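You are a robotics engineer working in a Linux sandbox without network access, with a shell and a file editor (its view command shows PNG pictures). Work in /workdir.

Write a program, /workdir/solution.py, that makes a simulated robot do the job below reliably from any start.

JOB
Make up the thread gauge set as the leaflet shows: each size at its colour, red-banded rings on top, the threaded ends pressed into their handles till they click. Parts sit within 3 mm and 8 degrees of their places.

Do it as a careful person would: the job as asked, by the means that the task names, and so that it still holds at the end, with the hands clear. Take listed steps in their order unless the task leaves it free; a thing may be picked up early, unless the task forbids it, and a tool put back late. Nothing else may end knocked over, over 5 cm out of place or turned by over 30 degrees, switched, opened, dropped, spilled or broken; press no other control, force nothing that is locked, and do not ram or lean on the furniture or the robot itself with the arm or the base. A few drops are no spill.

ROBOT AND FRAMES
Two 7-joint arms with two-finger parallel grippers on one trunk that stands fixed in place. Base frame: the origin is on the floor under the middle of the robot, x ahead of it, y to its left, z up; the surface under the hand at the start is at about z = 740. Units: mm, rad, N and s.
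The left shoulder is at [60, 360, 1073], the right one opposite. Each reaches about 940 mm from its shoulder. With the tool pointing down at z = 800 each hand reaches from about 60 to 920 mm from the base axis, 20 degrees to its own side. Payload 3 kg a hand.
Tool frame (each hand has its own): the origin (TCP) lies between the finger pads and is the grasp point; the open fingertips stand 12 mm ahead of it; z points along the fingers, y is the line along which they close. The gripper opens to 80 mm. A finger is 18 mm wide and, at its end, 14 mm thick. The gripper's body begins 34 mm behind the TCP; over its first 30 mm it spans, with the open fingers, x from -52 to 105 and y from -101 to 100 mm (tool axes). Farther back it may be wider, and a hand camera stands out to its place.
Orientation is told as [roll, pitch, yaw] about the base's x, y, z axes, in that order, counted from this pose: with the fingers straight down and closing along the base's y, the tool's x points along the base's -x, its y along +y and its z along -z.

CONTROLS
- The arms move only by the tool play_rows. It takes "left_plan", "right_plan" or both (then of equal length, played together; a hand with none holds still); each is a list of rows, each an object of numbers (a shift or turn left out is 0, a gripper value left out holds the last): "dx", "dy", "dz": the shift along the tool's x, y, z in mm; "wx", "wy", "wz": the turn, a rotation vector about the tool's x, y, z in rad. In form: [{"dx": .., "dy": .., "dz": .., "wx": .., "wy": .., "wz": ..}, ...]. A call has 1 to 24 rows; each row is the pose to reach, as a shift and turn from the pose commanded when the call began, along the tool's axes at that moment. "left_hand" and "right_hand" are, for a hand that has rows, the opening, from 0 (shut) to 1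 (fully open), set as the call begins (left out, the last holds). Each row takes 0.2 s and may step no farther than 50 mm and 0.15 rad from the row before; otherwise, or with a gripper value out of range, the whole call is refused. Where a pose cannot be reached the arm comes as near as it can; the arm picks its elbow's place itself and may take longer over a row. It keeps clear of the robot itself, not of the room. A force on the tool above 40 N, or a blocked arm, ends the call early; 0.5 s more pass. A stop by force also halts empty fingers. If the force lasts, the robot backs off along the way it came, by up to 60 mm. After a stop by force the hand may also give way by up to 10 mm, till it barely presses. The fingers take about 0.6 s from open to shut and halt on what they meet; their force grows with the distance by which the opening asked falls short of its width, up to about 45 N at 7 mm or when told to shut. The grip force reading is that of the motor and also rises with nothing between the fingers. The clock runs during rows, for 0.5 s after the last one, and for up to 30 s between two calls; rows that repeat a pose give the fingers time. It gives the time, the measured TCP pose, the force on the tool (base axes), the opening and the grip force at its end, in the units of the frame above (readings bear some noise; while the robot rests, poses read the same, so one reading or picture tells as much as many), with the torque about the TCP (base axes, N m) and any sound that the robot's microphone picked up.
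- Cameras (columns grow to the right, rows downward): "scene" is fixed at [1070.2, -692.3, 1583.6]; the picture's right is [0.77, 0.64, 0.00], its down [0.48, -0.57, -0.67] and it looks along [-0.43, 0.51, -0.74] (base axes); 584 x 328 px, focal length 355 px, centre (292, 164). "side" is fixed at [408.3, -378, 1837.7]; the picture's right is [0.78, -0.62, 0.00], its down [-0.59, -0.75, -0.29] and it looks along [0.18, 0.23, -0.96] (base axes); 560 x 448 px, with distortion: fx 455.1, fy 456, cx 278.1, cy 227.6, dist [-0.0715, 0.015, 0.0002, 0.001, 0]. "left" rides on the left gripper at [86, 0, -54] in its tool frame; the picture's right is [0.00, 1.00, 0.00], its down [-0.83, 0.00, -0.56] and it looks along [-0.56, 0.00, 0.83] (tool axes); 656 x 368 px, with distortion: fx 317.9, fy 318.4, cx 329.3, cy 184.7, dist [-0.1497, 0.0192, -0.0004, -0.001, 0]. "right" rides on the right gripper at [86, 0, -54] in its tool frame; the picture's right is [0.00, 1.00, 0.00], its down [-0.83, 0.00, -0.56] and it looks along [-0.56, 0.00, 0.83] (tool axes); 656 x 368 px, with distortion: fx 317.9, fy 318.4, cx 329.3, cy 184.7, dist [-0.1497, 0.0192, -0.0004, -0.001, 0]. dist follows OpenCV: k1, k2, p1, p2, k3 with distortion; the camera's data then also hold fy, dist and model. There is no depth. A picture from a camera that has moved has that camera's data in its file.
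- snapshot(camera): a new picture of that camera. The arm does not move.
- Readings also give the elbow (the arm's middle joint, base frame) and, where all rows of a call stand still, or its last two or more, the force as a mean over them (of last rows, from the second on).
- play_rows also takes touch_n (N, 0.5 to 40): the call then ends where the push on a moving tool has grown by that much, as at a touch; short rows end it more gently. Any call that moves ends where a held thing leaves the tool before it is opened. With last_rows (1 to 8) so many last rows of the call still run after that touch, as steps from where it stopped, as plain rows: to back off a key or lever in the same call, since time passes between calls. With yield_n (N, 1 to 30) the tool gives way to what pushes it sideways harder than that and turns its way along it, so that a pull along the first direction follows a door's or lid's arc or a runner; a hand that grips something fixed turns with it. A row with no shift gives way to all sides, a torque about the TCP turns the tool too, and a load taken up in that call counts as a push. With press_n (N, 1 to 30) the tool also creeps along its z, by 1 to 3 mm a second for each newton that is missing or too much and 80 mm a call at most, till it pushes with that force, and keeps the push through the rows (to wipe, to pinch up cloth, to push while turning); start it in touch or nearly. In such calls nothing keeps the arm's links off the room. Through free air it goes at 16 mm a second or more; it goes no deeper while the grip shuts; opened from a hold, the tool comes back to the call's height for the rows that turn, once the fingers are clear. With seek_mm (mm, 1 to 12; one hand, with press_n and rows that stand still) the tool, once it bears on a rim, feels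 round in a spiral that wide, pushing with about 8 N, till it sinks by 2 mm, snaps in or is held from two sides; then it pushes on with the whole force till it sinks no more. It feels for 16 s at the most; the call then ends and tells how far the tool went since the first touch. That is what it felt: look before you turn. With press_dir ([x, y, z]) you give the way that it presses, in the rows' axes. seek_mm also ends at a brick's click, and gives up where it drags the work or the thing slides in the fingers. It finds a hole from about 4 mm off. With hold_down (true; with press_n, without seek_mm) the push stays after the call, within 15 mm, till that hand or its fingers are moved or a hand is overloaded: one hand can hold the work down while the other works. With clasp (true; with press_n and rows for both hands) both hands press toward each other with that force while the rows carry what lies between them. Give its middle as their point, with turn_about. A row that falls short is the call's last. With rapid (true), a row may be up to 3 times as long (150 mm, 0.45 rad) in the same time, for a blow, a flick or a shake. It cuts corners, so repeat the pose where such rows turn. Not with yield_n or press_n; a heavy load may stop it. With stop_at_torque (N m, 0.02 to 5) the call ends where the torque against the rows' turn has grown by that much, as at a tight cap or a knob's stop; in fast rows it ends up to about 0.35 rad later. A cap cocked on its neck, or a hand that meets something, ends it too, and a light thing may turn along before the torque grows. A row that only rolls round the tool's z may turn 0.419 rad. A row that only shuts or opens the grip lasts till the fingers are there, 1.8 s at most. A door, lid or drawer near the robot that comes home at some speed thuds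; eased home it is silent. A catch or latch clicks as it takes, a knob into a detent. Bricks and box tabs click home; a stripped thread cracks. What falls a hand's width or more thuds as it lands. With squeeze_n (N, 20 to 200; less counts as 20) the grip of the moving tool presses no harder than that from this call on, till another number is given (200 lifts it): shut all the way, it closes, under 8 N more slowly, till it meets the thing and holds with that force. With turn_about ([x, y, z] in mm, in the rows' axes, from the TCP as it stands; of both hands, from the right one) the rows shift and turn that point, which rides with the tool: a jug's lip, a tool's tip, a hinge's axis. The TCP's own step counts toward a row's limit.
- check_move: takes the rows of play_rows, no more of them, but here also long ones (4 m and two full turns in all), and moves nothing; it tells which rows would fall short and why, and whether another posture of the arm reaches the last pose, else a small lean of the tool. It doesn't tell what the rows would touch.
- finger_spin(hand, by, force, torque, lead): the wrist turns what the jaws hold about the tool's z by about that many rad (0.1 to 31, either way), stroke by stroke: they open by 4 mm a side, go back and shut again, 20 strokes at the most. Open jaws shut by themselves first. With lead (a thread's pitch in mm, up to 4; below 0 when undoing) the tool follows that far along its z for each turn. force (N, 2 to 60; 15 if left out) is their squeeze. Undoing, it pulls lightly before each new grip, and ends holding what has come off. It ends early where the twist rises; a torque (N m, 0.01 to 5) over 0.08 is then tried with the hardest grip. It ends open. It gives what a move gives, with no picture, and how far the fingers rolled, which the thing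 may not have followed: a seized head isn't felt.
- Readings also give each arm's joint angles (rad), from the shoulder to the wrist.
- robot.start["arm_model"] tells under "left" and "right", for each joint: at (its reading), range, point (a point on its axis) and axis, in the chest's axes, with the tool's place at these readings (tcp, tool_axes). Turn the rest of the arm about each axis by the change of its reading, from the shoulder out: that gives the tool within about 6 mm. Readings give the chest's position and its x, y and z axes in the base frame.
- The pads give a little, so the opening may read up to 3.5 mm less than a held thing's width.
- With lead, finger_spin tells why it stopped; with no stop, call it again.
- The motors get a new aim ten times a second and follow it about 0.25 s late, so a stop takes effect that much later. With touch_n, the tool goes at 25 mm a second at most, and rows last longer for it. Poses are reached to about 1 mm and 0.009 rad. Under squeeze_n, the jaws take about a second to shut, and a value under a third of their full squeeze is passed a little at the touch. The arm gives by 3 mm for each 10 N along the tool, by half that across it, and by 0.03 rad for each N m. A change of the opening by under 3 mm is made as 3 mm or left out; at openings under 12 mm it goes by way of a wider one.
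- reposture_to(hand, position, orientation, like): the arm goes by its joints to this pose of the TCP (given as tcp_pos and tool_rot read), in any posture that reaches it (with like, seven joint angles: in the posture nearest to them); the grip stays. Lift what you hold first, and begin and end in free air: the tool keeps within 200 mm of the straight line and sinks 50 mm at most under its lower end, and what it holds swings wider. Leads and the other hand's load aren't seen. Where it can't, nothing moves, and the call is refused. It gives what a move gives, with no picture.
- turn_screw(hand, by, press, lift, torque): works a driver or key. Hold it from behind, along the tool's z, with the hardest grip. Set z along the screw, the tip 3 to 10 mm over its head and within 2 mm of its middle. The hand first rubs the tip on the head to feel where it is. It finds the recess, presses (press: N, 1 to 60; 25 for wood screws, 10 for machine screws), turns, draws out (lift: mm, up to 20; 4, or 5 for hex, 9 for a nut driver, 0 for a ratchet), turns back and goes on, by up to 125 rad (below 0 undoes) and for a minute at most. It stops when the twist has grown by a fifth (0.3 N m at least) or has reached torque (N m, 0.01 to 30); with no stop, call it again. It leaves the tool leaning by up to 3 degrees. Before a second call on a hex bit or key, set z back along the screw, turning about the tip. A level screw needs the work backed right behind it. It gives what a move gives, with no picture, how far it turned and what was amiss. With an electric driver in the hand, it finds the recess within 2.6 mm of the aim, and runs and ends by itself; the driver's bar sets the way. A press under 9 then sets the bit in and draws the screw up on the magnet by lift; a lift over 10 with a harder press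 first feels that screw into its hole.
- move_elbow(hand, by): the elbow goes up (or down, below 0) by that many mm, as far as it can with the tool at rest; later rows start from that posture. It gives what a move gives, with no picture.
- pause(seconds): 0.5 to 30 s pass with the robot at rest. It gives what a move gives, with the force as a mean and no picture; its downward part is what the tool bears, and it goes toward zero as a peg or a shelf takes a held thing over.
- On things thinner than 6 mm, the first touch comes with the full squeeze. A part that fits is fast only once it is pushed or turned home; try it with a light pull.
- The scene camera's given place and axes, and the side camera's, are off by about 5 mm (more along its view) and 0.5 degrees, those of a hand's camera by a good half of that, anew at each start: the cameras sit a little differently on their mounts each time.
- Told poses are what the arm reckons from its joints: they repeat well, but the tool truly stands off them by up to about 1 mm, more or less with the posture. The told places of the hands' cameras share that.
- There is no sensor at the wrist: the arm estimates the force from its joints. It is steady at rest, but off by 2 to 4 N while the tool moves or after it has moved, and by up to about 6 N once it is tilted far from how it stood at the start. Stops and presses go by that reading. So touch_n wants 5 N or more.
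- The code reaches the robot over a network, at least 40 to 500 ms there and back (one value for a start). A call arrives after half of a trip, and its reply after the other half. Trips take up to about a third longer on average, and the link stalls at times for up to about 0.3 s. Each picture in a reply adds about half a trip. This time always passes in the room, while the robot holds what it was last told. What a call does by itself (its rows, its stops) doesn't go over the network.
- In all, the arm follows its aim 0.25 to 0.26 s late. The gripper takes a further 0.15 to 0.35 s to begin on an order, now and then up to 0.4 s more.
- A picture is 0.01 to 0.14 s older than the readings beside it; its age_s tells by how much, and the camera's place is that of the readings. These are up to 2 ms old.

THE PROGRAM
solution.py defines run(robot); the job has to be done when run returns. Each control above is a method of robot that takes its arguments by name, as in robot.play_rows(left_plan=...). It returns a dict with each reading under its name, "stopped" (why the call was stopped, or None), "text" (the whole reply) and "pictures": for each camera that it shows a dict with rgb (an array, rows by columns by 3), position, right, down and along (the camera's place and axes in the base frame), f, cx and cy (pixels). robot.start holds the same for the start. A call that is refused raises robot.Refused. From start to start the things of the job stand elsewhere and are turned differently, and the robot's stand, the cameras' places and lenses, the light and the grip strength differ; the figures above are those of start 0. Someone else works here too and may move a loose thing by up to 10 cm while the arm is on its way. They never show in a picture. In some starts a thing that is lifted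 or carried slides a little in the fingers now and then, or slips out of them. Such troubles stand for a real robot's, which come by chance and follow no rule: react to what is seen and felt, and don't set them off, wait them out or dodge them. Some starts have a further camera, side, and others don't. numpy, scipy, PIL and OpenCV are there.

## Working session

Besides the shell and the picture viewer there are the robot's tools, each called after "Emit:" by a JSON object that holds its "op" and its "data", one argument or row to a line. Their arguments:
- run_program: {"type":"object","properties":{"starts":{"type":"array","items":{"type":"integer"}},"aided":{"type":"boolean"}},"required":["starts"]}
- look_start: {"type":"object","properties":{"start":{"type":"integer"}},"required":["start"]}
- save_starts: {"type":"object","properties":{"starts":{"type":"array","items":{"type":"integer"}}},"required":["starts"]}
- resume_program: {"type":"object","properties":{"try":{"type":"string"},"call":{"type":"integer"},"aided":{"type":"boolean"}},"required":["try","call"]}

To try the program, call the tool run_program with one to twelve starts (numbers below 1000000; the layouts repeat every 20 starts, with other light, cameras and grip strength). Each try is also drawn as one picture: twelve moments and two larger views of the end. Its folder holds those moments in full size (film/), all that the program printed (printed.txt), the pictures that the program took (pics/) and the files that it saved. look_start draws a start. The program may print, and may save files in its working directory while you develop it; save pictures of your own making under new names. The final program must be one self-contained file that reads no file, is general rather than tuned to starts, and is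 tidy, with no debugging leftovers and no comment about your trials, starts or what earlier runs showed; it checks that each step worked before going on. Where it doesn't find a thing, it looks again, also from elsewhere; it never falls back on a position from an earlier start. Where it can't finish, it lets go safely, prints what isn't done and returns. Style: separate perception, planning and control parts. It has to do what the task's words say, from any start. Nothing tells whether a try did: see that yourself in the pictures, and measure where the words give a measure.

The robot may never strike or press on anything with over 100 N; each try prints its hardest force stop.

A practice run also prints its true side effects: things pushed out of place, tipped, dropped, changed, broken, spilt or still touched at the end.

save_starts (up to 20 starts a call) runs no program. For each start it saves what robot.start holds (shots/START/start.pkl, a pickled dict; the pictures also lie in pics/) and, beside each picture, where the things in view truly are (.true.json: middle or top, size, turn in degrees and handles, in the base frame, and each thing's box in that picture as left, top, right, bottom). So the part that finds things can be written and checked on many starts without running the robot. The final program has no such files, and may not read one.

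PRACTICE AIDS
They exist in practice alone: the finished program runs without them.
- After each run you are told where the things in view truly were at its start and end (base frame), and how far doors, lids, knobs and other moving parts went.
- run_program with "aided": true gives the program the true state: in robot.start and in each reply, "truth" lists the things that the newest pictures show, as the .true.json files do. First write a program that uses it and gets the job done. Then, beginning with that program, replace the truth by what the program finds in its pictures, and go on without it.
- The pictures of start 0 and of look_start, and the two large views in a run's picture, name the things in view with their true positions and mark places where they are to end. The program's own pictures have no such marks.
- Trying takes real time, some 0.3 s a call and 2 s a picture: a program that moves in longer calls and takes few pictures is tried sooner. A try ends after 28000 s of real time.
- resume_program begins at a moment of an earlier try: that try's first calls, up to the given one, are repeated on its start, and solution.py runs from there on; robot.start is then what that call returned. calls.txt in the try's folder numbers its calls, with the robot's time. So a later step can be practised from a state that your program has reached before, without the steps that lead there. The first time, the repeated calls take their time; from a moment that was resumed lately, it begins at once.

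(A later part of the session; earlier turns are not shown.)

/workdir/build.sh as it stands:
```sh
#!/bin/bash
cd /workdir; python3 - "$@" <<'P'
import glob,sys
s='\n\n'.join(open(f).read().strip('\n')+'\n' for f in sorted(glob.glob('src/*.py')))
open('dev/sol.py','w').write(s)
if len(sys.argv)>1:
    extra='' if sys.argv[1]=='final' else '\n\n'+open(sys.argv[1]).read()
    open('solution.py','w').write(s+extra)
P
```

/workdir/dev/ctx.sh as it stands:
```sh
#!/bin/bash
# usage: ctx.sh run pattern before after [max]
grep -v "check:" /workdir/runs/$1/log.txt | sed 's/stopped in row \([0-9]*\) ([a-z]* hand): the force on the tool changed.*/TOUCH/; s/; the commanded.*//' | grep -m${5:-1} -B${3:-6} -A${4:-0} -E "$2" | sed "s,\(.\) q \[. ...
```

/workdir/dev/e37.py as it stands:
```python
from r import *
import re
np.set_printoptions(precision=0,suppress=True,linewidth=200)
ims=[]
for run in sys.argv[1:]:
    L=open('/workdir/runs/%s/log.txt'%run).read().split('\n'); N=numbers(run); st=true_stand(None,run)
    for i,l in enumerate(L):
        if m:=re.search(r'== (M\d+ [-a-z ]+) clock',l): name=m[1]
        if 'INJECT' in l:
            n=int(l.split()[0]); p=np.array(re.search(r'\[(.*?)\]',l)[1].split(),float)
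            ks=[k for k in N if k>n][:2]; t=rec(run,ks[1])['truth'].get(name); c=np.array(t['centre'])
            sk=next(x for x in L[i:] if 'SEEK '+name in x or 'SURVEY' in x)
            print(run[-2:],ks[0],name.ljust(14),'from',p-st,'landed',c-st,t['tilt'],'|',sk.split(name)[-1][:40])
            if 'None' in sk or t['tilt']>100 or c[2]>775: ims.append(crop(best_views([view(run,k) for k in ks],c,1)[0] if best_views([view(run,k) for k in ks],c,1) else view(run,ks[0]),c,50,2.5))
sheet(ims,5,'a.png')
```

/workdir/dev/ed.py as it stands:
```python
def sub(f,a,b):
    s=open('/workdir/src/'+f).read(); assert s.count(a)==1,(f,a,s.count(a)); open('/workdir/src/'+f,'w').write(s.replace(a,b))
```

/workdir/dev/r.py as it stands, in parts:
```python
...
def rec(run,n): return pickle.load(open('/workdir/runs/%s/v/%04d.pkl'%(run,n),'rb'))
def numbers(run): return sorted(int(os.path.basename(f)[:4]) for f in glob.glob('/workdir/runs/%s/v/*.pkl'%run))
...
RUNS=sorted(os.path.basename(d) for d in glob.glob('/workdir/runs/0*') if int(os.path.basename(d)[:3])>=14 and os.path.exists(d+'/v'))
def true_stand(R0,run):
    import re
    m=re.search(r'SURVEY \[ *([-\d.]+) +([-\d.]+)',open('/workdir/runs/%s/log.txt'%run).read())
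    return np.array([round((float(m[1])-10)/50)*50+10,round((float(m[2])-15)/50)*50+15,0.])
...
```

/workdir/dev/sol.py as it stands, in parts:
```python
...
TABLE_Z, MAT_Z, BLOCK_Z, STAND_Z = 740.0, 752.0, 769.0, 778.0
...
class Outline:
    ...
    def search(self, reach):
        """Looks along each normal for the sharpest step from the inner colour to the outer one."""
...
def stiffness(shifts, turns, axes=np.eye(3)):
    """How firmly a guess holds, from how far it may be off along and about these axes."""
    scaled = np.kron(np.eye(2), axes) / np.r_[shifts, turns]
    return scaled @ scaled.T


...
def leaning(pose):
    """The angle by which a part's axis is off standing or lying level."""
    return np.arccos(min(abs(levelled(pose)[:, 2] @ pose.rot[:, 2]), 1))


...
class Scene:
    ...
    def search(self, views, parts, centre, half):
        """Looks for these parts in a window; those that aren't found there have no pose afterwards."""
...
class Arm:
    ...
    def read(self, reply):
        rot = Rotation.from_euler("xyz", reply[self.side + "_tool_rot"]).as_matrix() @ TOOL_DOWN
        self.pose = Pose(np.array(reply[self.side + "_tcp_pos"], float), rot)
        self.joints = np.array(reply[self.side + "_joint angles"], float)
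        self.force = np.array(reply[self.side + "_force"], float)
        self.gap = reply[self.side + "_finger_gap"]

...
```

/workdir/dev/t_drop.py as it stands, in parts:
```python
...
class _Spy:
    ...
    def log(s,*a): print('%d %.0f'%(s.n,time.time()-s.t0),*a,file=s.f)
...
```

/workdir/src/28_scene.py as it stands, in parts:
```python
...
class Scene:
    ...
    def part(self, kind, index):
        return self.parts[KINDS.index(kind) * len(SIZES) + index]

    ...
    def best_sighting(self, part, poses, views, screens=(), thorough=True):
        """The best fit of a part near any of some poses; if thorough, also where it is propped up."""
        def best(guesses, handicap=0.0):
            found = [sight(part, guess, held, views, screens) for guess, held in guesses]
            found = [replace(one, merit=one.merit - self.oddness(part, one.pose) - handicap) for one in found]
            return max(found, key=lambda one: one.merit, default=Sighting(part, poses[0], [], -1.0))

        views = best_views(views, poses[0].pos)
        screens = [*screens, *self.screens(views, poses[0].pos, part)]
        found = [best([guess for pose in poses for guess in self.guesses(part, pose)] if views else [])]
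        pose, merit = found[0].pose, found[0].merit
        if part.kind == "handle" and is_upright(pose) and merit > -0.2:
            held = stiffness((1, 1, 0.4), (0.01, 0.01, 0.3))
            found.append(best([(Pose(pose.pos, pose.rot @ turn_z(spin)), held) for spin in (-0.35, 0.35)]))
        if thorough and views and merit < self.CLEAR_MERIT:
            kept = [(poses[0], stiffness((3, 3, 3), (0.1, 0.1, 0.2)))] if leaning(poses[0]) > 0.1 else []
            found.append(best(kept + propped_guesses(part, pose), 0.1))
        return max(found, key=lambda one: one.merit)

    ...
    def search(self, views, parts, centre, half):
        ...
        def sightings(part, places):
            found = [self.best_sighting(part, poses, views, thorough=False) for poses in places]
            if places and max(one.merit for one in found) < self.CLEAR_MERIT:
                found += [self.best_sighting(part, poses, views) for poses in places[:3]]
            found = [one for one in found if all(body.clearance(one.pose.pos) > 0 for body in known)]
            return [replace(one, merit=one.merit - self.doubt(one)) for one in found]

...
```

Emit:
{"op": "run_program", "data": {
  "starts": [0,2,4,6,7,9],
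  "aided": true
}}

```text
start 0: the program ran to its end; ended at 1470 s after 768 calls; force stops 0; side effects: none; picture: runs/024_start0/film.png
truly, at the start (base frame, mm): twelve millimetre go ring middle [630.0, 66.0, 759.0], turned -172.0 degrees; twelve millimetre no-go ring middle [668.0, 153.0, 757.0], turned -90.0 degrees; yellow plug gauge handle middle [755.0, 140.0, 791.0], turned -90.0 degrees; sixteen millimetre go ring middle [712.0, 65.0, 760.0], turned 114.0 degrees; sixteen millimetre no-go ring middle [550.0, 128.0, 758.0], turned -26.0 degrees; green plug gauge handle middle [801.0, 82.0, 777.0], turned -85.0 degrees; twenty millimetre go ring middle [517.0, -297.0, 757.0], turned 119.0 degrees; twenty millimetre no-go ring middle [668.0, -423.0, 758.0], turned -90.0 degrees; blue plug gauge handle middle [805.0, -389.0, 777.0], turned -75.0 degrees; twenty-four millimetre go ring middle [668.0, -335.0, 762.0], turned -90.0 degrees; twenty-four millimetre no-go ring middle [541.0, -411.0, 759.0], turned 81.0 degrees; purple plug gauge handle middle [802.0, -291.0, 777.0], turned 6.0 degrees; twelve millimetre go end middle [705.0, 197.0, 758.0], turned -154.0 degrees; sixteen millimetre go end middle [583.0, 317.0, 748.0], turned 82.0 degrees; twenty millimetre go end middle [650.0, -616.0, 750.0], turned -95.0 degrees; twenty-four millimetre go end middle [568.0, -483.0, 764.0], turned -160.0 degrees
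truly, at the end (base frame, mm): twelve millimetre go ring middle [642.0, -23.0, 785.0], turned -173.0 degrees; twelve millimetre no-go ring middle [642.0, -22.0, 797.0], turned -90.0 degrees; yellow plug gauge handle middle [701.0, -22.0, 800.0], turned -91.0 degrees; sixteen millimetre go ring middle [642.0, -86.0, 786.0], turned 129.0 degrees; sixteen millimetre no-go ring middle [642.0, -85.0, 800.0], turned -26.0 degrees; green plug gauge handle middle [702.0, -85.0, 800.0], turned -30.0 degrees; twenty millimetre go ring middle [641.0, -157.0, 787.0], turned 117.0 degrees; twenty millimetre no-go ring middle [647.0, -183.0, 816.0], turned -90.0 degrees; blue plug gauge handle middle [702.0, -156.0, 800.0], turned -30.0 degrees; twenty-four millimetre go ring middle [642.0, -234.0, 788.0], turned -90.0 degrees; twenty-four millimetre no-go ring middle [642.0, -234.0, 805.0], turned 81.0 degrees; purple plug gauge handle middle [702.0, -235.0, 800.0], turned -91.0 degrees; twelve millimetre go end middle [702.0, -22.0, 843.0], turned 64.0 degrees; sixteen millimetre go end middle [702.0, -85.0, 843.0], turned 60.0 degrees; twenty millimetre go end middle [702.0, -156.0, 844.0], turned -93.0 degrees; twenty-four millimetre go end middle [702.0, -235.0, 845.0], turned 19.0 degrees
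M24 no-go ring: it slipped out of the fingers.
M20 no-go ring: it slipped out of the fingers.
M20 no-go ring: it wasn't found.
M20 no-go ring: it wasn't found.
M20 no-go ring: it wasn't found.
M12 handle: it slipped out of the fingers.
M16 handle: it slipped out of the fingers.
M24 handle: it slipped out of the fingers.
M24 end: it slipped out of the fingers.
M16 end: it slipped out of the fingers.
Not done: M20 no-go ring.

start 2: the program ran to its end; ended at 1435 s after 772 calls; force stops 0; side effects: none; picture: runs/024_start2/film.png
truly, at the start (base frame, mm): twelve millimetre go ring middle [450.0, 139.0, 747.0], turned 25.0 degrees; twelve millimetre no-go ring middle [618.0, 203.0, 757.0], turned -90.0 degrees; yellow plug gauge handle middle [705.0, 190.0, 791.0], turned -90.0 degrees; sixteen millimetre go ring middle [618.0, 115.0, 760.0], turned -90.0 degrees; sixteen millimetre no-go ring middle [532.0, 203.0, 758.0], turned -90.0 degrees; green plug gauge handle middle [733.0, 91.0, 789.0], turned -128.0 degrees; twenty millimetre go ring middle [461.0, -331.0, 756.0], turned 177.0 degrees; twenty millimetre no-go ring middle [618.0, -373.0, 758.0], turned -90.0 degrees; blue plug gauge handle middle [754.0, -391.0, 777.0], turned -72.0 degrees; twenty-four millimetre go ring middle [618.0, -285.0, 762.0], turned -90.0 degrees; twenty-four millimetre no-go ring middle [532.0, -373.0, 759.0], turned -90.0 degrees; purple plug gauge handle middle [707.0, -231.0, 789.0], turned 170.0 degrees; twelve millimetre go end middle [670.0, 235.0, 758.0], turned -81.0 degrees; sixteen millimetre go end middle [515.0, 278.0, 760.0], turned -151.0 degrees; twenty millimetre go end middle [624.0, -464.0, 762.0], turned 176.0 degrees; twenty-four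 millimetre go end middle [596.0, -472.0, 764.0], turned 144.0 degrees
truly, at the end (base frame, mm): twelve millimetre go ring middle [592.0, 28.0, 785.0], turned 25.0 degrees; twelve millimetre no-go ring middle [592.0, 28.0, 797.0], turned -77.0 degrees; yellow plug gauge handle middle [652.0, 28.0, 800.0], turned -30.0 degrees; sixteen millimetre go ring middle [592.0, -35.0, 786.0], turned -110.0 degrees; sixteen millimetre no-go ring middle [591.0, -35.0, 800.0], turned -96.0 degrees; green plug gauge handle middle [653.0, -35.0, 800.0], turned -150.0 degrees; twenty millimetre go ring middle [592.0, -106.0, 787.0], turned 179.0 degrees; twenty millimetre no-go ring middle [592.0, -107.0, 802.0], turned -91.0 degrees; blue plug gauge handle middle [652.0, -106.0, 800.0], turned -89.0 degrees; twenty-four millimetre go ring middle [591.0, -184.0, 788.0], turned -75.0 degrees; twenty-four millimetre no-go ring middle [592.0, -184.0, 805.0], turned -91.0 degrees; purple plug gauge handle middle [652.0, -185.0, 800.0], turned 150.0 degrees; twelve millimetre go end middle [604.0, 67.0, 771.0], turned -138.0 degrees; sixteen millimetre go end middle [653.0, -35.0, 843.0], turned 104.0 degrees; twenty millimetre go end middle [652.0, -106.0, 845.0], turned 102.0 degrees; twenty-four millimetre go end middle [652.0, -185.0, 845.0], turned 11.0 degrees
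M12 go ring: it slipped out of the fingers.
M16 go ring: it slipped out of the fingers.
M20 go ring: it slipped out of the fingers.
M24 go ring: it slipped out of the fingers.
M24 no-go ring: it slipped out of the fingers.
M20 no-go ring: it slipped out of the fingers.
M16 no-go ring: it slipped out of the fingers.
M12 no-go ring: it slipped out of the fingers.
M16 end: it slipped out of the fingers.
M16 end: it slipped out of the fingers.
M12 end: it slipped out of the fingers.
M12 end: it wasn't found.
M12 end: it wasn't found.
M12 end: it wasn't found.
Not done: M12 end.

start 4: the program ran to its end; ended at 1670 s after 1041 calls; force stops 0; side effects: gaugeset end12 on the floor; gaugeset end24 on the floor; picture: runs/024_start4/film.png
truly, at the start (base frame, mm): twelve millimetre go ring middle [414.0, 111.0, 759.0], turned 11.0 degrees; twelve millimetre no-go ring middle [487.0, 204.0, 757.0], turned -134.0 degrees; yellow plug gauge handle middle [605.0, 190.0, 791.0], turned -90.0 degrees; sixteen millimetre go ring middle [518.0, 115.0, 760.0], turned -90.0 degrees; sixteen millimetre no-go ring middle [326.0, 147.0, 746.0], turned 177.0 degrees; green plug gauge handle middle [635.0, 130.0, 789.0], turned -119.0 degrees; twenty millimetre go ring middle [402.0, -232.0, 761.0], turned 171.0 degrees; twenty millimetre no-go ring middle [518.0, -373.0, 758.0], turned -90.0 degrees; blue plug gauge handle middle [693.0, -296.0, 752.0], turned 86.0 degrees; twenty-four millimetre go ring middle [518.0, -285.0, 762.0], turned -90.0 degrees; twenty-four millimetre no-go ring middle [371.0, -378.0, 756.0], turned 154.0 degrees; purple plug gauge handle middle [695.0, -259.0, 754.0], turned 169.0 degrees; twelve millimetre go end middle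 [561.0, 314.0, 758.0], turned 28.0 degrees; sixteen millimetre go end middle [388.0, 226.0, 760.0], turned -88.0 degrees; twenty millimetre go end middle [582.0, -409.0, 762.0], turned 125.0 degrees; twenty-four millimetre go end middle [428.0, -473.0, 764.0], turned -43.0 degrees
truly, at the end (base frame, mm): twelve millimetre go ring middle [493.0, 28.0, 785.0], turned 12.0 degrees; twelve millimetre no-go ring middle [493.0, 28.0, 797.0], turned -134.0 degrees; yellow plug gauge handle middle [552.0, 28.0, 800.0], turned -90.0 degrees; sixteen millimetre go ring middle [493.0, -35.0, 786.0], turned -89.0 degrees; sixteen millimetre no-go ring middle [492.0, -35.0, 800.0], turned -180.0 degrees; green plug gauge handle middle [552.0, -36.0, 800.0], turned -30.0 degrees; twenty millimetre go ring middle [492.0, -106.0, 787.0], turned 172.0 degrees; twenty millimetre no-go ring middle [492.0, -106.0, 802.0], turned -88.0 degrees; blue plug gauge handle middle [553.0, -106.0, 800.0], turned -148.0 degrees; twenty-four millimetre go ring middle [492.0, -184.0, 788.0], turned -91.0 degrees; twenty-four millimetre no-go ring middle [492.0, -184.0, 805.0], turned 167.0 degrees; purple plug gauge handle middle [553.0, -185.0, 800.0], turned -90.0 degrees; twelve millimetre go end middle [446.0, 1002.0, 6.0], turned 35.0 degrees; sixteen millimetre go end middle [552.0, -36.0, 843.0], turned -176.0 degrees; twenty millimetre go end middle [553.0, -106.0, 844.0], turned -157.0 degrees; twenty-four millimetre go end middle [695.0, 448.0, 42.0], turned -155.0 degrees
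M12 go ring: it slipped out of the fingers.
M16 go ring: it slipped out of the fingers.
M24 no-go ring: it slipped out of the fingers.
M20 no-go ring: it slipped out of the fingers.
M16 no-go ring: it slipped out of the fingers.
M12 no-go ring: it slipped out of the fingers.
M24 handle: it slipped out of the fingers.
M24 handle: it slipped out of the fingers.
M24 end: it slipped out of the fingers.
M20 end: it slipped out of the fingers.
M12 end: it slipped out of the fingers.
M24 end: it wasn't found.
M12 end: it wasn't found.
M24 end: it wasn't found.
M24 end: it wasn't found.
M12 end: it wasn't found.
M12 end: it wasn't found.
Not done: M12 end, M24 end.

start 6: the program ran to its end; ended at 922 s after 508 calls; force stops 0; side effects: none; picture: runs/024_start6/film.png
truly, at the start (base frame, mm): twelve millimetre go ring middle [399.0, 25.0, 759.0], turned 25.0 degrees; twelve millimetre no-go ring middle [518.0, 153.0, 757.0], turned -90.0 degrees; yellow plug gauge handle middle [605.0, 140.0, 791.0], turned -90.0 degrees; sixteen millimetre go ring middle [550.0, 92.0, 760.0], turned -107.0 degrees; sixteen millimetre no-go ring middle [432.0, 153.0, 758.0], turned -90.0 degrees; green plug gauge handle middle [653.0, 80.0, 777.0], turned 134.0 degrees; twenty millimetre go ring middle [432.0, -335.0, 761.0], turned -90.0 degrees; twenty millimetre no-go ring middle [558.0, -416.0, 758.0], turned -141.0 degrees; blue plug gauge handle middle [666.0, -405.0, 777.0], turned 79.0 degrees; twenty-four millimetre go ring middle [518.0, -335.0, 762.0], turned -90.0 degrees; twenty-four millimetre no-go ring middle [383.0, -457.0, 759.0], turned 72.0 degrees; purple plug gauge handle middle [605.0, -340.0, 791.0], turned -90.0 degrees; twelve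 millimetre go end middle [531.0, 205.0, 758.0], turned 172.0 degrees; sixteen millimetre go end middle [490.0, 253.0, 760.0], turned 176.0 degrees; twenty millimetre go end middle [511.0, -512.0, 762.0], turned 35.0 degrees; twenty-four millimetre go end middle [470.0, -500.0, 776.0], turned -90.0 degrees
truly, at the end (base frame, mm): twelve millimetre go ring middle [492.0, -22.0, 785.0], turned 24.0 degrees; twelve millimetre no-go ring middle [492.0, -22.0, 797.0], turned -90.0 degrees; yellow plug gauge handle middle [553.0, -22.0, 800.0], turned -90.0 degrees; sixteen millimetre go ring middle [492.0, -84.0, 786.0], turned -107.0 degrees; sixteen millimetre no-go ring middle [492.0, -85.0, 800.0], turned -85.0 degrees; green plug gauge handle middle [552.0, -85.0, 800.0], turned 150.0 degrees; twenty millimetre go ring middle [492.0, -155.0, 787.0], turned -90.0 degrees; twenty millimetre no-go ring middle [492.0, -155.0, 802.0], turned -156.0 degrees; blue plug gauge handle middle [552.0, -155.0, 800.0], turned 29.0 degrees; twenty-four millimetre go ring middle [492.0, -234.0, 788.0], turned -90.0 degrees; twenty-four millimetre no-go ring middle [492.0, -234.0, 805.0], turned 72.0 degrees; purple plug gauge handle middle [552.0, -234.0, 800.0], turned -90.0 degrees; twelve millimetre go end middle [553.0, -22.0, 842.0], turned 49.0 degrees; sixteen millimetre go end middle [552.0, -85.0, 843.0], turned 19.0 degrees; twenty millimetre go end middle [552.0, -155.0, 844.0], turned 162.0 degrees; twenty-four millimetre go end middle [552.0, -234.0, 845.0], turned 113.0 degrees
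M24 no-go ring: it slipped out of the fingers.
M16 no-go ring: it slipped out of the fingers.
M12 no-go ring: it slipped out of the fingers.
M24 handle: it slipped out of the fingers.
M20 end: it slipped out of the fingers.
M24 end: it slipped out of the fingers.
The set is made up.

start 7: the program ran to its end; ended at 895 s after 545 calls; force stops 0; side effects: none; picture: runs/024_start7/film.png
truly, at the start (base frame, mm): twelve millimetre go ring middle [282.0, 180.0, 747.0], turned -52.0 degrees; twelve millimetre no-go ring middle [490.0, 257.0, 757.0], turned -4.0 degrees; yellow plug gauge handle middle [555.0, 240.0, 791.0], turned -90.0 degrees; sixteen millimetre go ring middle [468.0, 165.0, 760.0], turned -90.0 degrees; sixteen millimetre no-go ring middle [402.0, 239.0, 758.0], turned -17.0 degrees; green plug gauge handle middle [561.0, 110.0, 789.0], turned -21.0 degrees; twenty millimetre go ring middle [305.0, -167.0, 755.0], turned 165.0 degrees; twenty millimetre no-go ring middle [468.0, -323.0, 758.0], turned -90.0 degrees; blue plug gauge handle middle [535.0, -354.0, 789.0], turned -95.0 degrees; twenty-four millimetre go ring middle [468.0, -235.0, 762.0], turned -90.0 degrees; twenty-four millimetre no-go ring middle [326.0, -314.0, 758.0], turned 28.0 degrees; purple plug gauge handle middle [534.0, -275.0, 790.0], turned 59.0 degrees; twelve millimetre go end middle [465.0, 323.0, 758.0], turned -168.0 degrees; sixteen millimetre go end middle [405.0, 303.0, 760.0], turned -129.0 degrees; twenty millimetre go end middle [476.0, -415.0, 762.0], turned 11.0 degrees; twenty-four millimetre go end middle [372.0, -424.0, 764.0], turned 26.0 degrees
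truly, at the end (base frame, mm): twelve millimetre go ring middle [442.0, 78.0, 785.0], turned -50.0 degrees; twelve millimetre no-go ring middle [442.0, 78.0, 797.0], turned 173.0 degrees; yellow plug gauge handle middle [503.0, 79.0, 800.0], turned -90.0 degrees; sixteen millimetre go ring middle [442.0, 15.0, 786.0], turned -105.0 degrees; sixteen millimetre no-go ring middle [442.0, 15.0, 800.0], turned -17.0 degrees; green plug gauge handle middle [502.0, 15.0, 800.0], turned -30.0 degrees; twenty millimetre go ring middle [442.0, -55.0, 787.0], turned 151.0 degrees; twenty millimetre no-go ring middle [442.0, -55.0, 802.0], turned -91.0 degrees; blue plug gauge handle middle [502.0, -56.0, 800.0], turned -91.0 degrees; twenty-four millimetre go ring middle [442.0, -133.0, 788.0], turned -90.0 degrees; twenty-four millimetre no-go ring middle [442.0, -133.0, 805.0], turned -32.0 degrees; purple plug gauge handle middle [502.0, -134.0, 800.0], turned 30.0 degrees; twelve millimetre go end middle [503.0, 78.0, 842.0], turned 34.0 degrees; sixteen millimetre go end middle [502.0, 15.0, 843.0], turned 70.0 degrees; twenty millimetre go end middle [502.0, -56.0, 844.0], turned 55.0 degrees; twenty-four millimetre go end middle [502.0, -134.0, 845.0], turned -11.0 degrees
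M12 go ring: it slipped out of the fingers.
M24 go ring: it slipped out of the fingers.
M24 no-go ring: the arm didn't get above it.
M12 no-go ring: it slipped out of the fingers.
The set is made up.

start 9: the program ran to its end; ended at 1029 s after 500 calls; force stops 0; side effects: none; picture: runs/024_start9/film.png
truly, at the start (base frame, mm): twelve millimetre go ring middle [351.0, 10.0, 759.0], turned -88.0 degrees; twelve millimetre no-go ring middle [442.0, 187.0, 757.0], turned 82.0 degrees; yellow plug gauge handle middle [555.0, 190.0, 791.0], turned -90.0 degrees; sixteen millimetre go ring middle [468.0, 115.0, 760.0], turned -90.0 degrees; sixteen millimetre no-go ring middle [368.0, 140.0, 758.0], turned -18.0 degrees; green plug gauge handle middle [599.0, 94.0, 777.0], turned 26.0 degrees; twenty millimetre go ring middle [339.0, -305.0, 761.0], turned 114.0 degrees; twenty millimetre no-go ring middle [492.0, -360.0, 758.0], turned -1.0 degrees; blue plug gauge handle middle [629.0, -367.0, 777.0], turned -27.0 degrees; twenty-four millimetre go ring middle [468.0, -285.0, 762.0], turned -90.0 degrees; twenty-four millimetre no-go ring middle [365.0, -393.0, 759.0], turned -102.0 degrees; purple plug gauge handle middle [602.0, -310.0, 777.0], turned -70.0 degrees; twelve millimetre go end middle [460.0, 257.0, 758.0], turned -136.0 degrees; sixteen millimetre go end middle [345.0, 296.0, 760.0], turned 165.0 degrees; twenty millimetre go end middle [462.0, -455.0, 762.0], turned 127.0 degrees; twenty-four millimetre go end middle [367.0, -463.0, 764.0], turned 173.0 degrees
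truly, at the end (base frame, mm): twelve millimetre go ring middle [443.0, 28.0, 785.0], turned -88.0 degrees; twelve millimetre no-go ring middle [443.0, 28.0, 797.0], turned 82.0 degrees; yellow plug gauge handle middle [503.0, 28.0, 800.0], turned -90.0 degrees; sixteen millimetre go ring middle [442.0, -35.0, 786.0], turned -90.0 degrees; sixteen millimetre no-go ring middle [443.0, -35.0, 800.0], turned -17.0 degrees; green plug gauge handle middle [503.0, -35.0, 800.0], turned 30.0 degrees; twenty millimetre go ring middle [443.0, -106.0, 787.0], turned 112.0 degrees; twenty millimetre no-go ring middle [442.0, -106.0, 802.0], turned -1.0 degrees; blue plug gauge handle middle [503.0, -106.0, 800.0], turned -30.0 degrees; twenty-four millimetre go ring middle [443.0, -183.0, 788.0], turned -90.0 degrees; twenty-four millimetre no-go ring middle [443.0, -184.0, 805.0], turned -176.0 degrees; purple plug gauge handle middle [502.0, -184.0, 800.0], turned -90.0 degrees; twelve millimetre go end middle [503.0, 28.0, 842.0], turned 38.0 degrees; sixteen millimetre go end middle [503.0, -35.0, 843.0], turned 61.0 degrees; twenty millimetre go end middle [503.0, -106.0, 844.0], turned -4.0 degrees; twenty-four millimetre go end middle [502.0, -184.0, 845.0], turned -53.0 degrees
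M12 go ring: it slipped out of the fingers.
M24 go ring: it slipped out of the fingers.
M20 no-go ring: it slipped out of the fingers.
M16 handle: it slipped out of the fingers.
M20 handle: it slipped out of the fingers.
The set is made up.
```

```bash
cd /workdir/dev; python3 e37.py 024_start0 024_start2 024_start4 024_start6 024_start7 024_start9 2>&1 | cut -c1-130; ./ctx.sh 024_start7 "didn't get above" 6 3
```

```text
t0 125 M24 no-go ring from [-18. -98. 861.] landed [-19. -99. 805.] 0 |  err [ 0.7 -0.2  0. ] t0/0
t0 146 M20 no-go ring from [-16. -50. 891.] landed [-13. -48. 816.] 6 |  None
t0 441 M12 handle     from [ 61. 168. 866.] landed [ 60. 167. 789.] 0 |  err [0.2 0.1 0.1] t0/0
t0 476 M16 handle     from [ 87. 126. 867.] landed [ 87. 127. 789.] 0 |  err [ 0.4 -0.8  0.1] t1/0
t0 530 M24 handle     from [ 130. -150.  845.] landed [170. -98. 754.] 90 |  err [ 1.4 -0.2  0.5] t90/90
t0 582 M24 end        from [  10. -169.  884.] landed [  21. -270.  764.] 90 |  err [-0.3 -0.8  0. ] t90/90
t0 669 M16 end        from [ 22.  88. 903.] landed [ 20. 108. 786.] 90 |  err [-0.1  0.1  0. ] t90/90
t2 37 M12 go ring    from [-38. 128. 853.] landed [-38. 127. 785.] 0 |  err [-0.4  0.2 -0.3] t0/0
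t2 73 M16 go ring    from [-11.  90. 851.] landed [ -9.  78. 794.] 22 |  err [ 0.3 -0.1 -1.8] t21/22
t2 150 M24 go ring    from [   3. -189.  821.] landed [   4. -187.  762.] 0 |  err [-0.5 -0.7 -1.1] t1/0
t2 185 M24 no-go ring from [ -18. -100.  872.] landed [-18. -99. 805.] 0 |  err [-0.5 -0.8 -1.7] t1/0
t2 242 M16 no-go ring from [-28.  89. 854.] landed [-51.  82. 784.] 0 |  err [-0.5 -0.1 -0.5] t1/0
t2 282 M12 no-go ring from [-19. 113. 852.] landed [-18. 113. 797.] 0 |  err [-0.  -0.5 -0.2] t1/0
t2 463 M16 end        from [-73. 318. 829.] landed [-104.  310.  760.] 90 |  err [-0.5 -1.3  0. ] t90/90
t2 497 M12 end        from [ 45. 182. 881.] landed [ -6. 152. 771.] 180 |  None
t4 40 M12 go ring    from [-78. 178. 825.] landed [-79. 178. 759.] 0 |  err [-0.4  0.4 -0.1] t0/0
t4 75 M16 go ring    from [  7. 188. 819.] landed [  6. 187. 760.] 0 |  err [-0.5  0.2 -0.3] t0/0
t4 180 M20 no-go ring from [  -2. -191.  847.] landed [  -2. -190.  758.] 0 |  err [ 0.1 -0.3  0.6] t0/0
t4 249 M12 no-go ring from [-18. 113. 838.] landed [-18. 113. 797.] 0 |  err [ 1.   0.2 -0.1] t1/0
t4 318 M24 handle     from [  18. -185.  846.] landed [  15. -195.  766.] 90 |  err [-0.4 -0.   0.4] t90/90
t4 425 M24 end        from [  10. -184.  886.] landed [185. 533.  42.] 90 |  None
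t4 443 M20 end        from [  50. -160.  876.] landed [ 115. -144.  762.] 90 |  err [-0.2 -0.4  0. ] t90/90
t6 114 M24 no-go ring from [ -18. -100.  848.] landed [-18. -99. 805.] 0 |  err [-0.1 -0.3 -0.4] t1/0
t6 154 M16 no-go ring from [-25.  76. 858.] landed [-25.  82. 799.] 4 |  err [-0.8  0.3 -1.1] t3/4
t6 193 M12 no-go ring from [-18. 114. 863.] landed [-18. 113. 797.] 0 |  err [-1.3  0.2  0.4] t1/0
t6 271 M24 handle     from [  42. -100.  894.] landed [ 41. -99. 800.] 0 |  err [ 0.9 -0.4 -0.5] t0/0
t6 307 M20 end        from [ 22. -98. 906.] landed [-59. -49. 788.] 90 |  err [0.9 0.4 0. ] t90/90
t6 448 M24 end        from [  18. -179.  892.] landed [  32. -214.  764.] 90 |  err [ 0.8 -1.1  0. ] t90/90
t7 37 M12 go ring    from [-109.  171.  817.] landed [-109.  171.  759.] 0 |  err [ 0.4  0.4 -0.3] t0/0
t7 114 M24 go ring    from [   2. -176.  840.] landed [   2. -175.  762.] 0 |  err [-0.5 -0.3 -0.8] t1/0
t7 247 M12 no-go ring from [ -8. 151. 849.] landed [ -9. 190. 757.] 180 |  err [0.2 0.5 0.2] t180/180
t9 37 M12 go ring    from [-87.  99. 827.] landed [-86.  99. 759.] 0 |  err [-0.3  0.6 -0.4] t0/0
t9 110 M24 go ring    from [   5. -187.  822.] landed [   5. -187.  762.] 0 |  err [ 0.  -0.6 -0.6] t1/0
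t9 167 M20 no-go ring from [  13. -181.  846.] landed [  14. -182.  758.] 0 |  err [-0.4  0.2 -0.2] t0/0
t9 265 M16 handle     from [123. 158. 849.] landed [123. 157. 789.] 0 |  err [0.6 0.3 0.1] t1/0
t9 304 M20 handle     from [ 112. -165.  906.] landed [ 112. -165.  789.] 0 |  err [0. 0. 0.] t0/0
153 394     r {} [ 325.4 -313.2  815.4] F [-0.2 -0.7 -0.5] g 73.8   right hand out of reach, approached as far as the arm can: row 6 (row 6: joint 4, 
154 395     move r {'by': 200} [ 325.8 -313.4  815.3] F [-0.5 -1.1  0.1] g 73.8   
155 396     r {} [ 326.6 -313.   814.1] F [-0.7 -1.1  1.1] g 73.8   right hand out of reach, approached as far as the arm can: row 4 (row 4: joint 4, 
156 397     move r {'by': 200} [ 326.8 -312.9  814.1] F [-0.5 -1.1  0.7] g 73.8   
157 398     r {} [ 327.4 -311.5  813. ] F [-0.7  0.5  0.7] g 73.8   right hand out of reach, approached as far as the arm can: row 4 (row 4: joint 4, 
158 399     move r {'by': 200} [ 327.3 -311.5  813. ] F [-0.8  0.5  0.6] g 73.8   
158 399   SETBACK the arm didn't get above it
160 405     move r {'by': 200} [ 319.4 -321.   939.2] F [-0.5  0.9  2.1] g 79.8   
163 412     move r {'by': 200} [ 338.1 -326.   938.3] F [-1.5  1.3  1.4] g 79.8   
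164 414   SEEK M24 no-go ring err [ 0.3 -0.1 -0.9] t25/24
```

View /workdir/v/a.png

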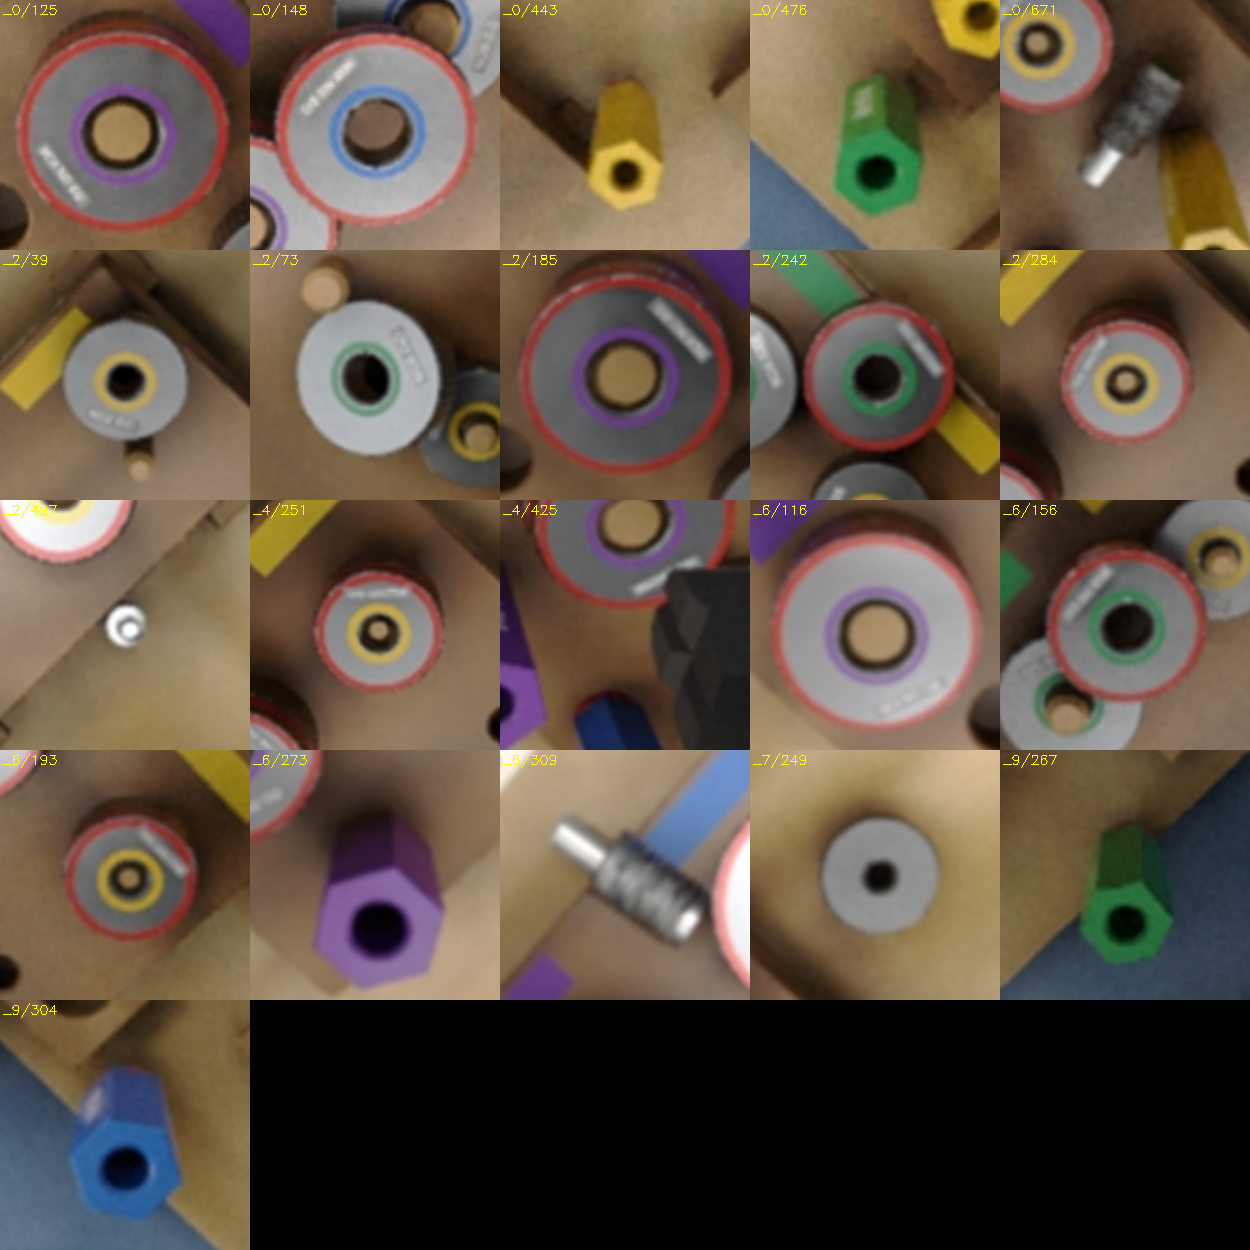

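```bash
cd /workdir/dev; ./ctx.sh 024_start4 "== M12 end" 0 16; cat > e45.py <<'E'
from r import *
import re
np.set_printoptions(precision=0,suppress=True,linewidth=200)
for run in [r for r in RUNS if int(r[:3])>=14]:
    L=open('/workdir/runs/%s/log.txt'%run).read().split('\n'); N=numbers(run)
    try: st=true_stand(None,run)
    except: continue
    for i,l in enumerate(L):
        if m:=re.search(r'== (M\d+ [-a-z ]+) clock',l): name=m[1]
        if 'touch_n' in l: pick=np.array(re.search(r'\[(.*?)\]',l)[1].split(),float)
        if 'picked gap' in l: gap=l.split()[4]
        if 'left the tool' in l:
            n=int(l.split()[0]); p=np.array(re.search(r'\[(.*?)\]',l)[1].split(),float); ks=[k for k in N if k>n][:2]
            t=rec(run,ks[1])['truth'].get(name); row=re.search(r'row (\d+)',l)[1]
            print(run,name.ljust(14),'pick',pick-st,'stop',p-st,'row',row,'landed',t and (np.array(t['centre'])-st,t['tilt']))
E
python3 e45.py
```

```text
519 1393 == M12 end clock 900.4
521 1396   review M12 end True [0.29, 0.24] err [0.1 0.7 0. ] t90/90 seat  
522 1399   plan M12 end left ASIDE c8.9 b-90 o8.5 w6.7 h-16 az120
524 1403   review M12 end True [0.35, 0.28] err [ 0.7  0.4 -1.5] t92/90 seat  
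526 1407     l {'touch_n': 8.0} [554.  329.3 764.5] F [-2.5  1.4  2.6] g 23.6   
528 1424     l {} [554.1 329.  787.8] F [-1.8  0.6 -1.3] g 0.0 the held thing left the tool
529 1425   SETBACK it slipped out of the fingers
530 1429     l {} [548.3 323.1 939.4] F [-1.1  2.5 -1.2] g 80.0  thud, thud 
531 1429     move l {'by': 200} [548.3 323.1 939.3] F [-1.   2.5 -1.2] g 80.0   
534 1433     move l {'by': 200} [548.4 335.1 938.4] F [ 0.   0.  -1.3] g 80.0   
535 1435   SEEK M12 end None
540 1445   SEEK M24 end None
540 1445 == M24 end clock 942.0
544 1455   SEEK M24 end None
565 1488 SURVEY [510.1 -84.9   0.1] [('M12 end', 'None'), ('M24 end', 'None')]
595 1531 SURVEY [510.1 -84.9   0. ] [('M12 end', 'None'), ('M24 end', 'None')]
595 1531   SETBACK it wasn't found
015_start2 M16 go ring    pick [  8. 199. 765.] stop [  9. 200. 789.] row 3 landed (array([  7., 200., 760.]), 0)
015_start2 M16 handle     pick [123. 177. 817.] stop [112. 157. 856.] row 4 landed (array([123., 177., 789.]), 0)
015_start4 M20 end        pick [  64. -329.  768.] stop [  64. -330.  792.] row 3 landed (array([  52., -302.,  762.]), 90)
015_start5 M24 go ring    pick [   8. -200.  766.] stop [   8. -200.  790.] row 3 landed (array([   7., -200.,  762.]), 0)
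015_start5 M12 end        pick [ -1. 367. 765.] stop [ -1. 367. 789.] row 3 landed (array([ 11., 376., 758.]), 90)
016_start13 M16 handle     pick [ 95. 205. 820.] stop [ 95. 205. 844.] row 3 landed (array([ 96., 205., 791.]), 0)
016_start13 M16 handle     pick [ 96. 205. 819.] stop [ 95. 204. 843.] row 3 landed (array([ 94., 205., 791.]), 0)
018_start8 M12 no-go ring pick [  8. 268. 765.] stop [-20. 121. 861.] row 7 landed (array([ -7., 180., 757.]), 0)
018_start8 M16 end        pick [-23. 244. 768.] stop [-15. 215. 832.] row 8 landed (array([-11., 232., 760.]), 90)
019_start22 M20 end        pick [ -16. -254.  768.] stop [ -16. -252.  849.] row 5 landed (array([ -24., -250.,  762.]), 90)
019_start22 M12 end        pick [ 49. 319. 765.] stop [ 48. 268. 824.] row 8 landed (array([ 47., 272., 758.]), 90)
019_start26 M16 handle     pick [143. 216. 806.] stop [143. 216. 830.] row 3 landed (array([204., 248., 750.]), 90)
019_start26 M20 end        pick [ -24. -256.  769.] stop [  -9. -210.  823.] row 8 landed (array([ -26., -207.,  762.]), 90)
020_start12 M20 go ring    pick [-106. -200.  765.] stop [-106. -200.  844.] row 3 landed (array([-106., -199.,  761.]), 0)
023_start43 M16 handle     pick [-40. 235. 769.] stop [ -5. 162. 833.] row 11 landed None
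023_start48 M20 no-go ring pick [ -20. -291.  765.] stop [ -20. -124.  867.] row 8 landed None
023_start48 M20 end        pick [  -0. -331.  768.] stop [  -0. -331.  792.] row 3 landed None
023_start52 M20 handle     pick [ 176. -348.  757.] stop [ 161. -341.  808.] row 4 landed None
024_start2 M20 go ring    pick [-152. -246.  760.] stop [-151. -246.  784.] row 3 landed (array([-149., -246.,  756.]), 16)
024_start2 M20 no-go ring pick [   8. -288.  765.] stop [   8. -288.  815.] row 3 landed (array([   8., -289.,  758.]), 0)
024_start2 M16 end        pick [-90. 355. 768.] stop [-73. 318. 829.] row 5 landed (array([-104.,  310.,  760.]), 90)
024_start2 M16 end        pick [-99. 302. 768.] stop [-45. 210. 839.] row 9 landed (array([-100.,  225.,  760.]), 90)
024_start4 M24 no-go ring pick [-142. -293.  766.] stop [-143. -293.  789.] row 3 landed (array([-139., -292.,  756.]), 20)
024_start4 M16 no-go ring pick [-184.  232.  754.] stop [-106.  145.  820.] row 6 landed (array([-165.,  211.,  746.]), 0)
024_start4 M24 handle     pick [ -10. -219.  768.] stop [ -10. -220.  792.] row 3 landed (array([  14., -196.,  766.]), 90)
024_start4 M12 end        pick [ 44. 414. 764.] stop [ 44. 414. 788.] row 3 landed (array([ -64., 1087.,    6.]), 90)
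```

```bash
cd /workdir/dev; python3 - <<'E'
from ed import sub
sub('28_scene.py','''            kept = [(poses[0], stiffness((3, 3, 3), (0.1, 0.1, 0.2)))] if leaning(poses[0]) > 0.1 else []
''','''            perched = leaning(poses[0]) > 0.1 or (part.is_ring and poses[0].pos[2] > STAND_Z + 20)
            kept = [(poses[0], stiffness((3, 3, 3), (0.1, 0.1, 0.2)))] if perched else []
''')
sub('28_scene.py','''for poses in places[:3]]''','''for poses in (places if part.is_ring and part.setbacks else places[:3])]''')
sub('28_scene.py','''                found += [self.best_sighting(part, poses, views) for poses in (places if part.is_ring and part.setbacks else places[:3])]''',
'''                likely = places if part.is_ring and part.setbacks else places[:3]
                found += [self.best_sighting(part, poses, views) for poses in likely]''')
E
cd ..; ./build.sh; cd dev; time python3 e41.py | grep -A1 -E "^(024|020_start1[59])" | cut -c1-150
```

```text
020_start15 [76, 78] M20 go ring true [-87. -72. 775.] 35 -> (array([-0.3, -0.5, -1. ]), 30)
      [(0.42, 1, 30), (0.21, 1, 149), (0.08, 13, 0), (-0.09, 13, 180), (-0.35, 163, 0)]
020_start15 [131, 133] M24 no-go ring true [ -29. -164.  775.] 34 -> (array([ 0.5, -0.8, -2.1]), 33)
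      [(0.45, 2, 33), (0.06, 15, 1), (-0.24, 70, 158), (-0.26, 15, 179), (-0.26, 15, 179)]
020_start15 [166, 168] M20 no-go ring true [  -8. -119.  819.] 0 -> (array([-0.3, -0.3, -0.2]), 0)
      [(0.58, 0, 0), (-0.17, 26, 1), (-0.23, 36, 180), (-0.25, 25, 0), (-0.37, 99, 180)]
--
020_start19 [74, 76] M20 go ring true [-142. -105.  757.] 20 -> (array([ 0.2, -0.5, -0. ]), 20)
      [(0.53, 0, 20), (0.26, 0, 160), (-0.34, 34, 155), (-0.36, 182, 0), (-0.39, 182, 0)]
020_start19 [128, 130] M24 no-go ring true [ -68. -158.  776.] 40 -> (array([ 1.1,  0.3, -7.7]), 28)
      [(0.16, 7, 28), (0.1, 16, 1), (-0.23, 17, 180), (-0.23, 17, 180), (-0.33, 136, 0)]
020_start19 [164, 166] M20 no-go ring true [  4. -52. 811.] 20 -> (array([ 0.7, -0.2, -2.4]), 13)
      [(0.29, 2, 13), (0.2, 6, 15), (0.02, 13, 15), (-0.03, 28, 1), (-0.07, 29, 1)]Traceback (most recent call last):
  File "/workdir/dev/e41.py", line 18, in <module>
    seen.add(m[2]); ks=[k for k in N if k<=int(m[1])][-2:]; seekcase(run,ks[0],m[2])
                                                            ~~~~~~~~^^^^^^^^^^^^^^^^
  File "/workdir/dev/e41.py", line 4, in seekcase
    N=numbers(run); ks=[k for k in N if k>=n][:2]; V=[view(run,k) for k in ks]; t=V[1].R['truth'][name]; c=np.array(t['centre']); sc=scene_of(V[1]); p=named(sc,name); p.setbacks=1
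                                                                                  ~~~~~~~~~~~~~~~^^^^^^
KeyError: 'M16 go ring'

real	0m47.610s
user	0m47.615s
sys	0m0.167s
```

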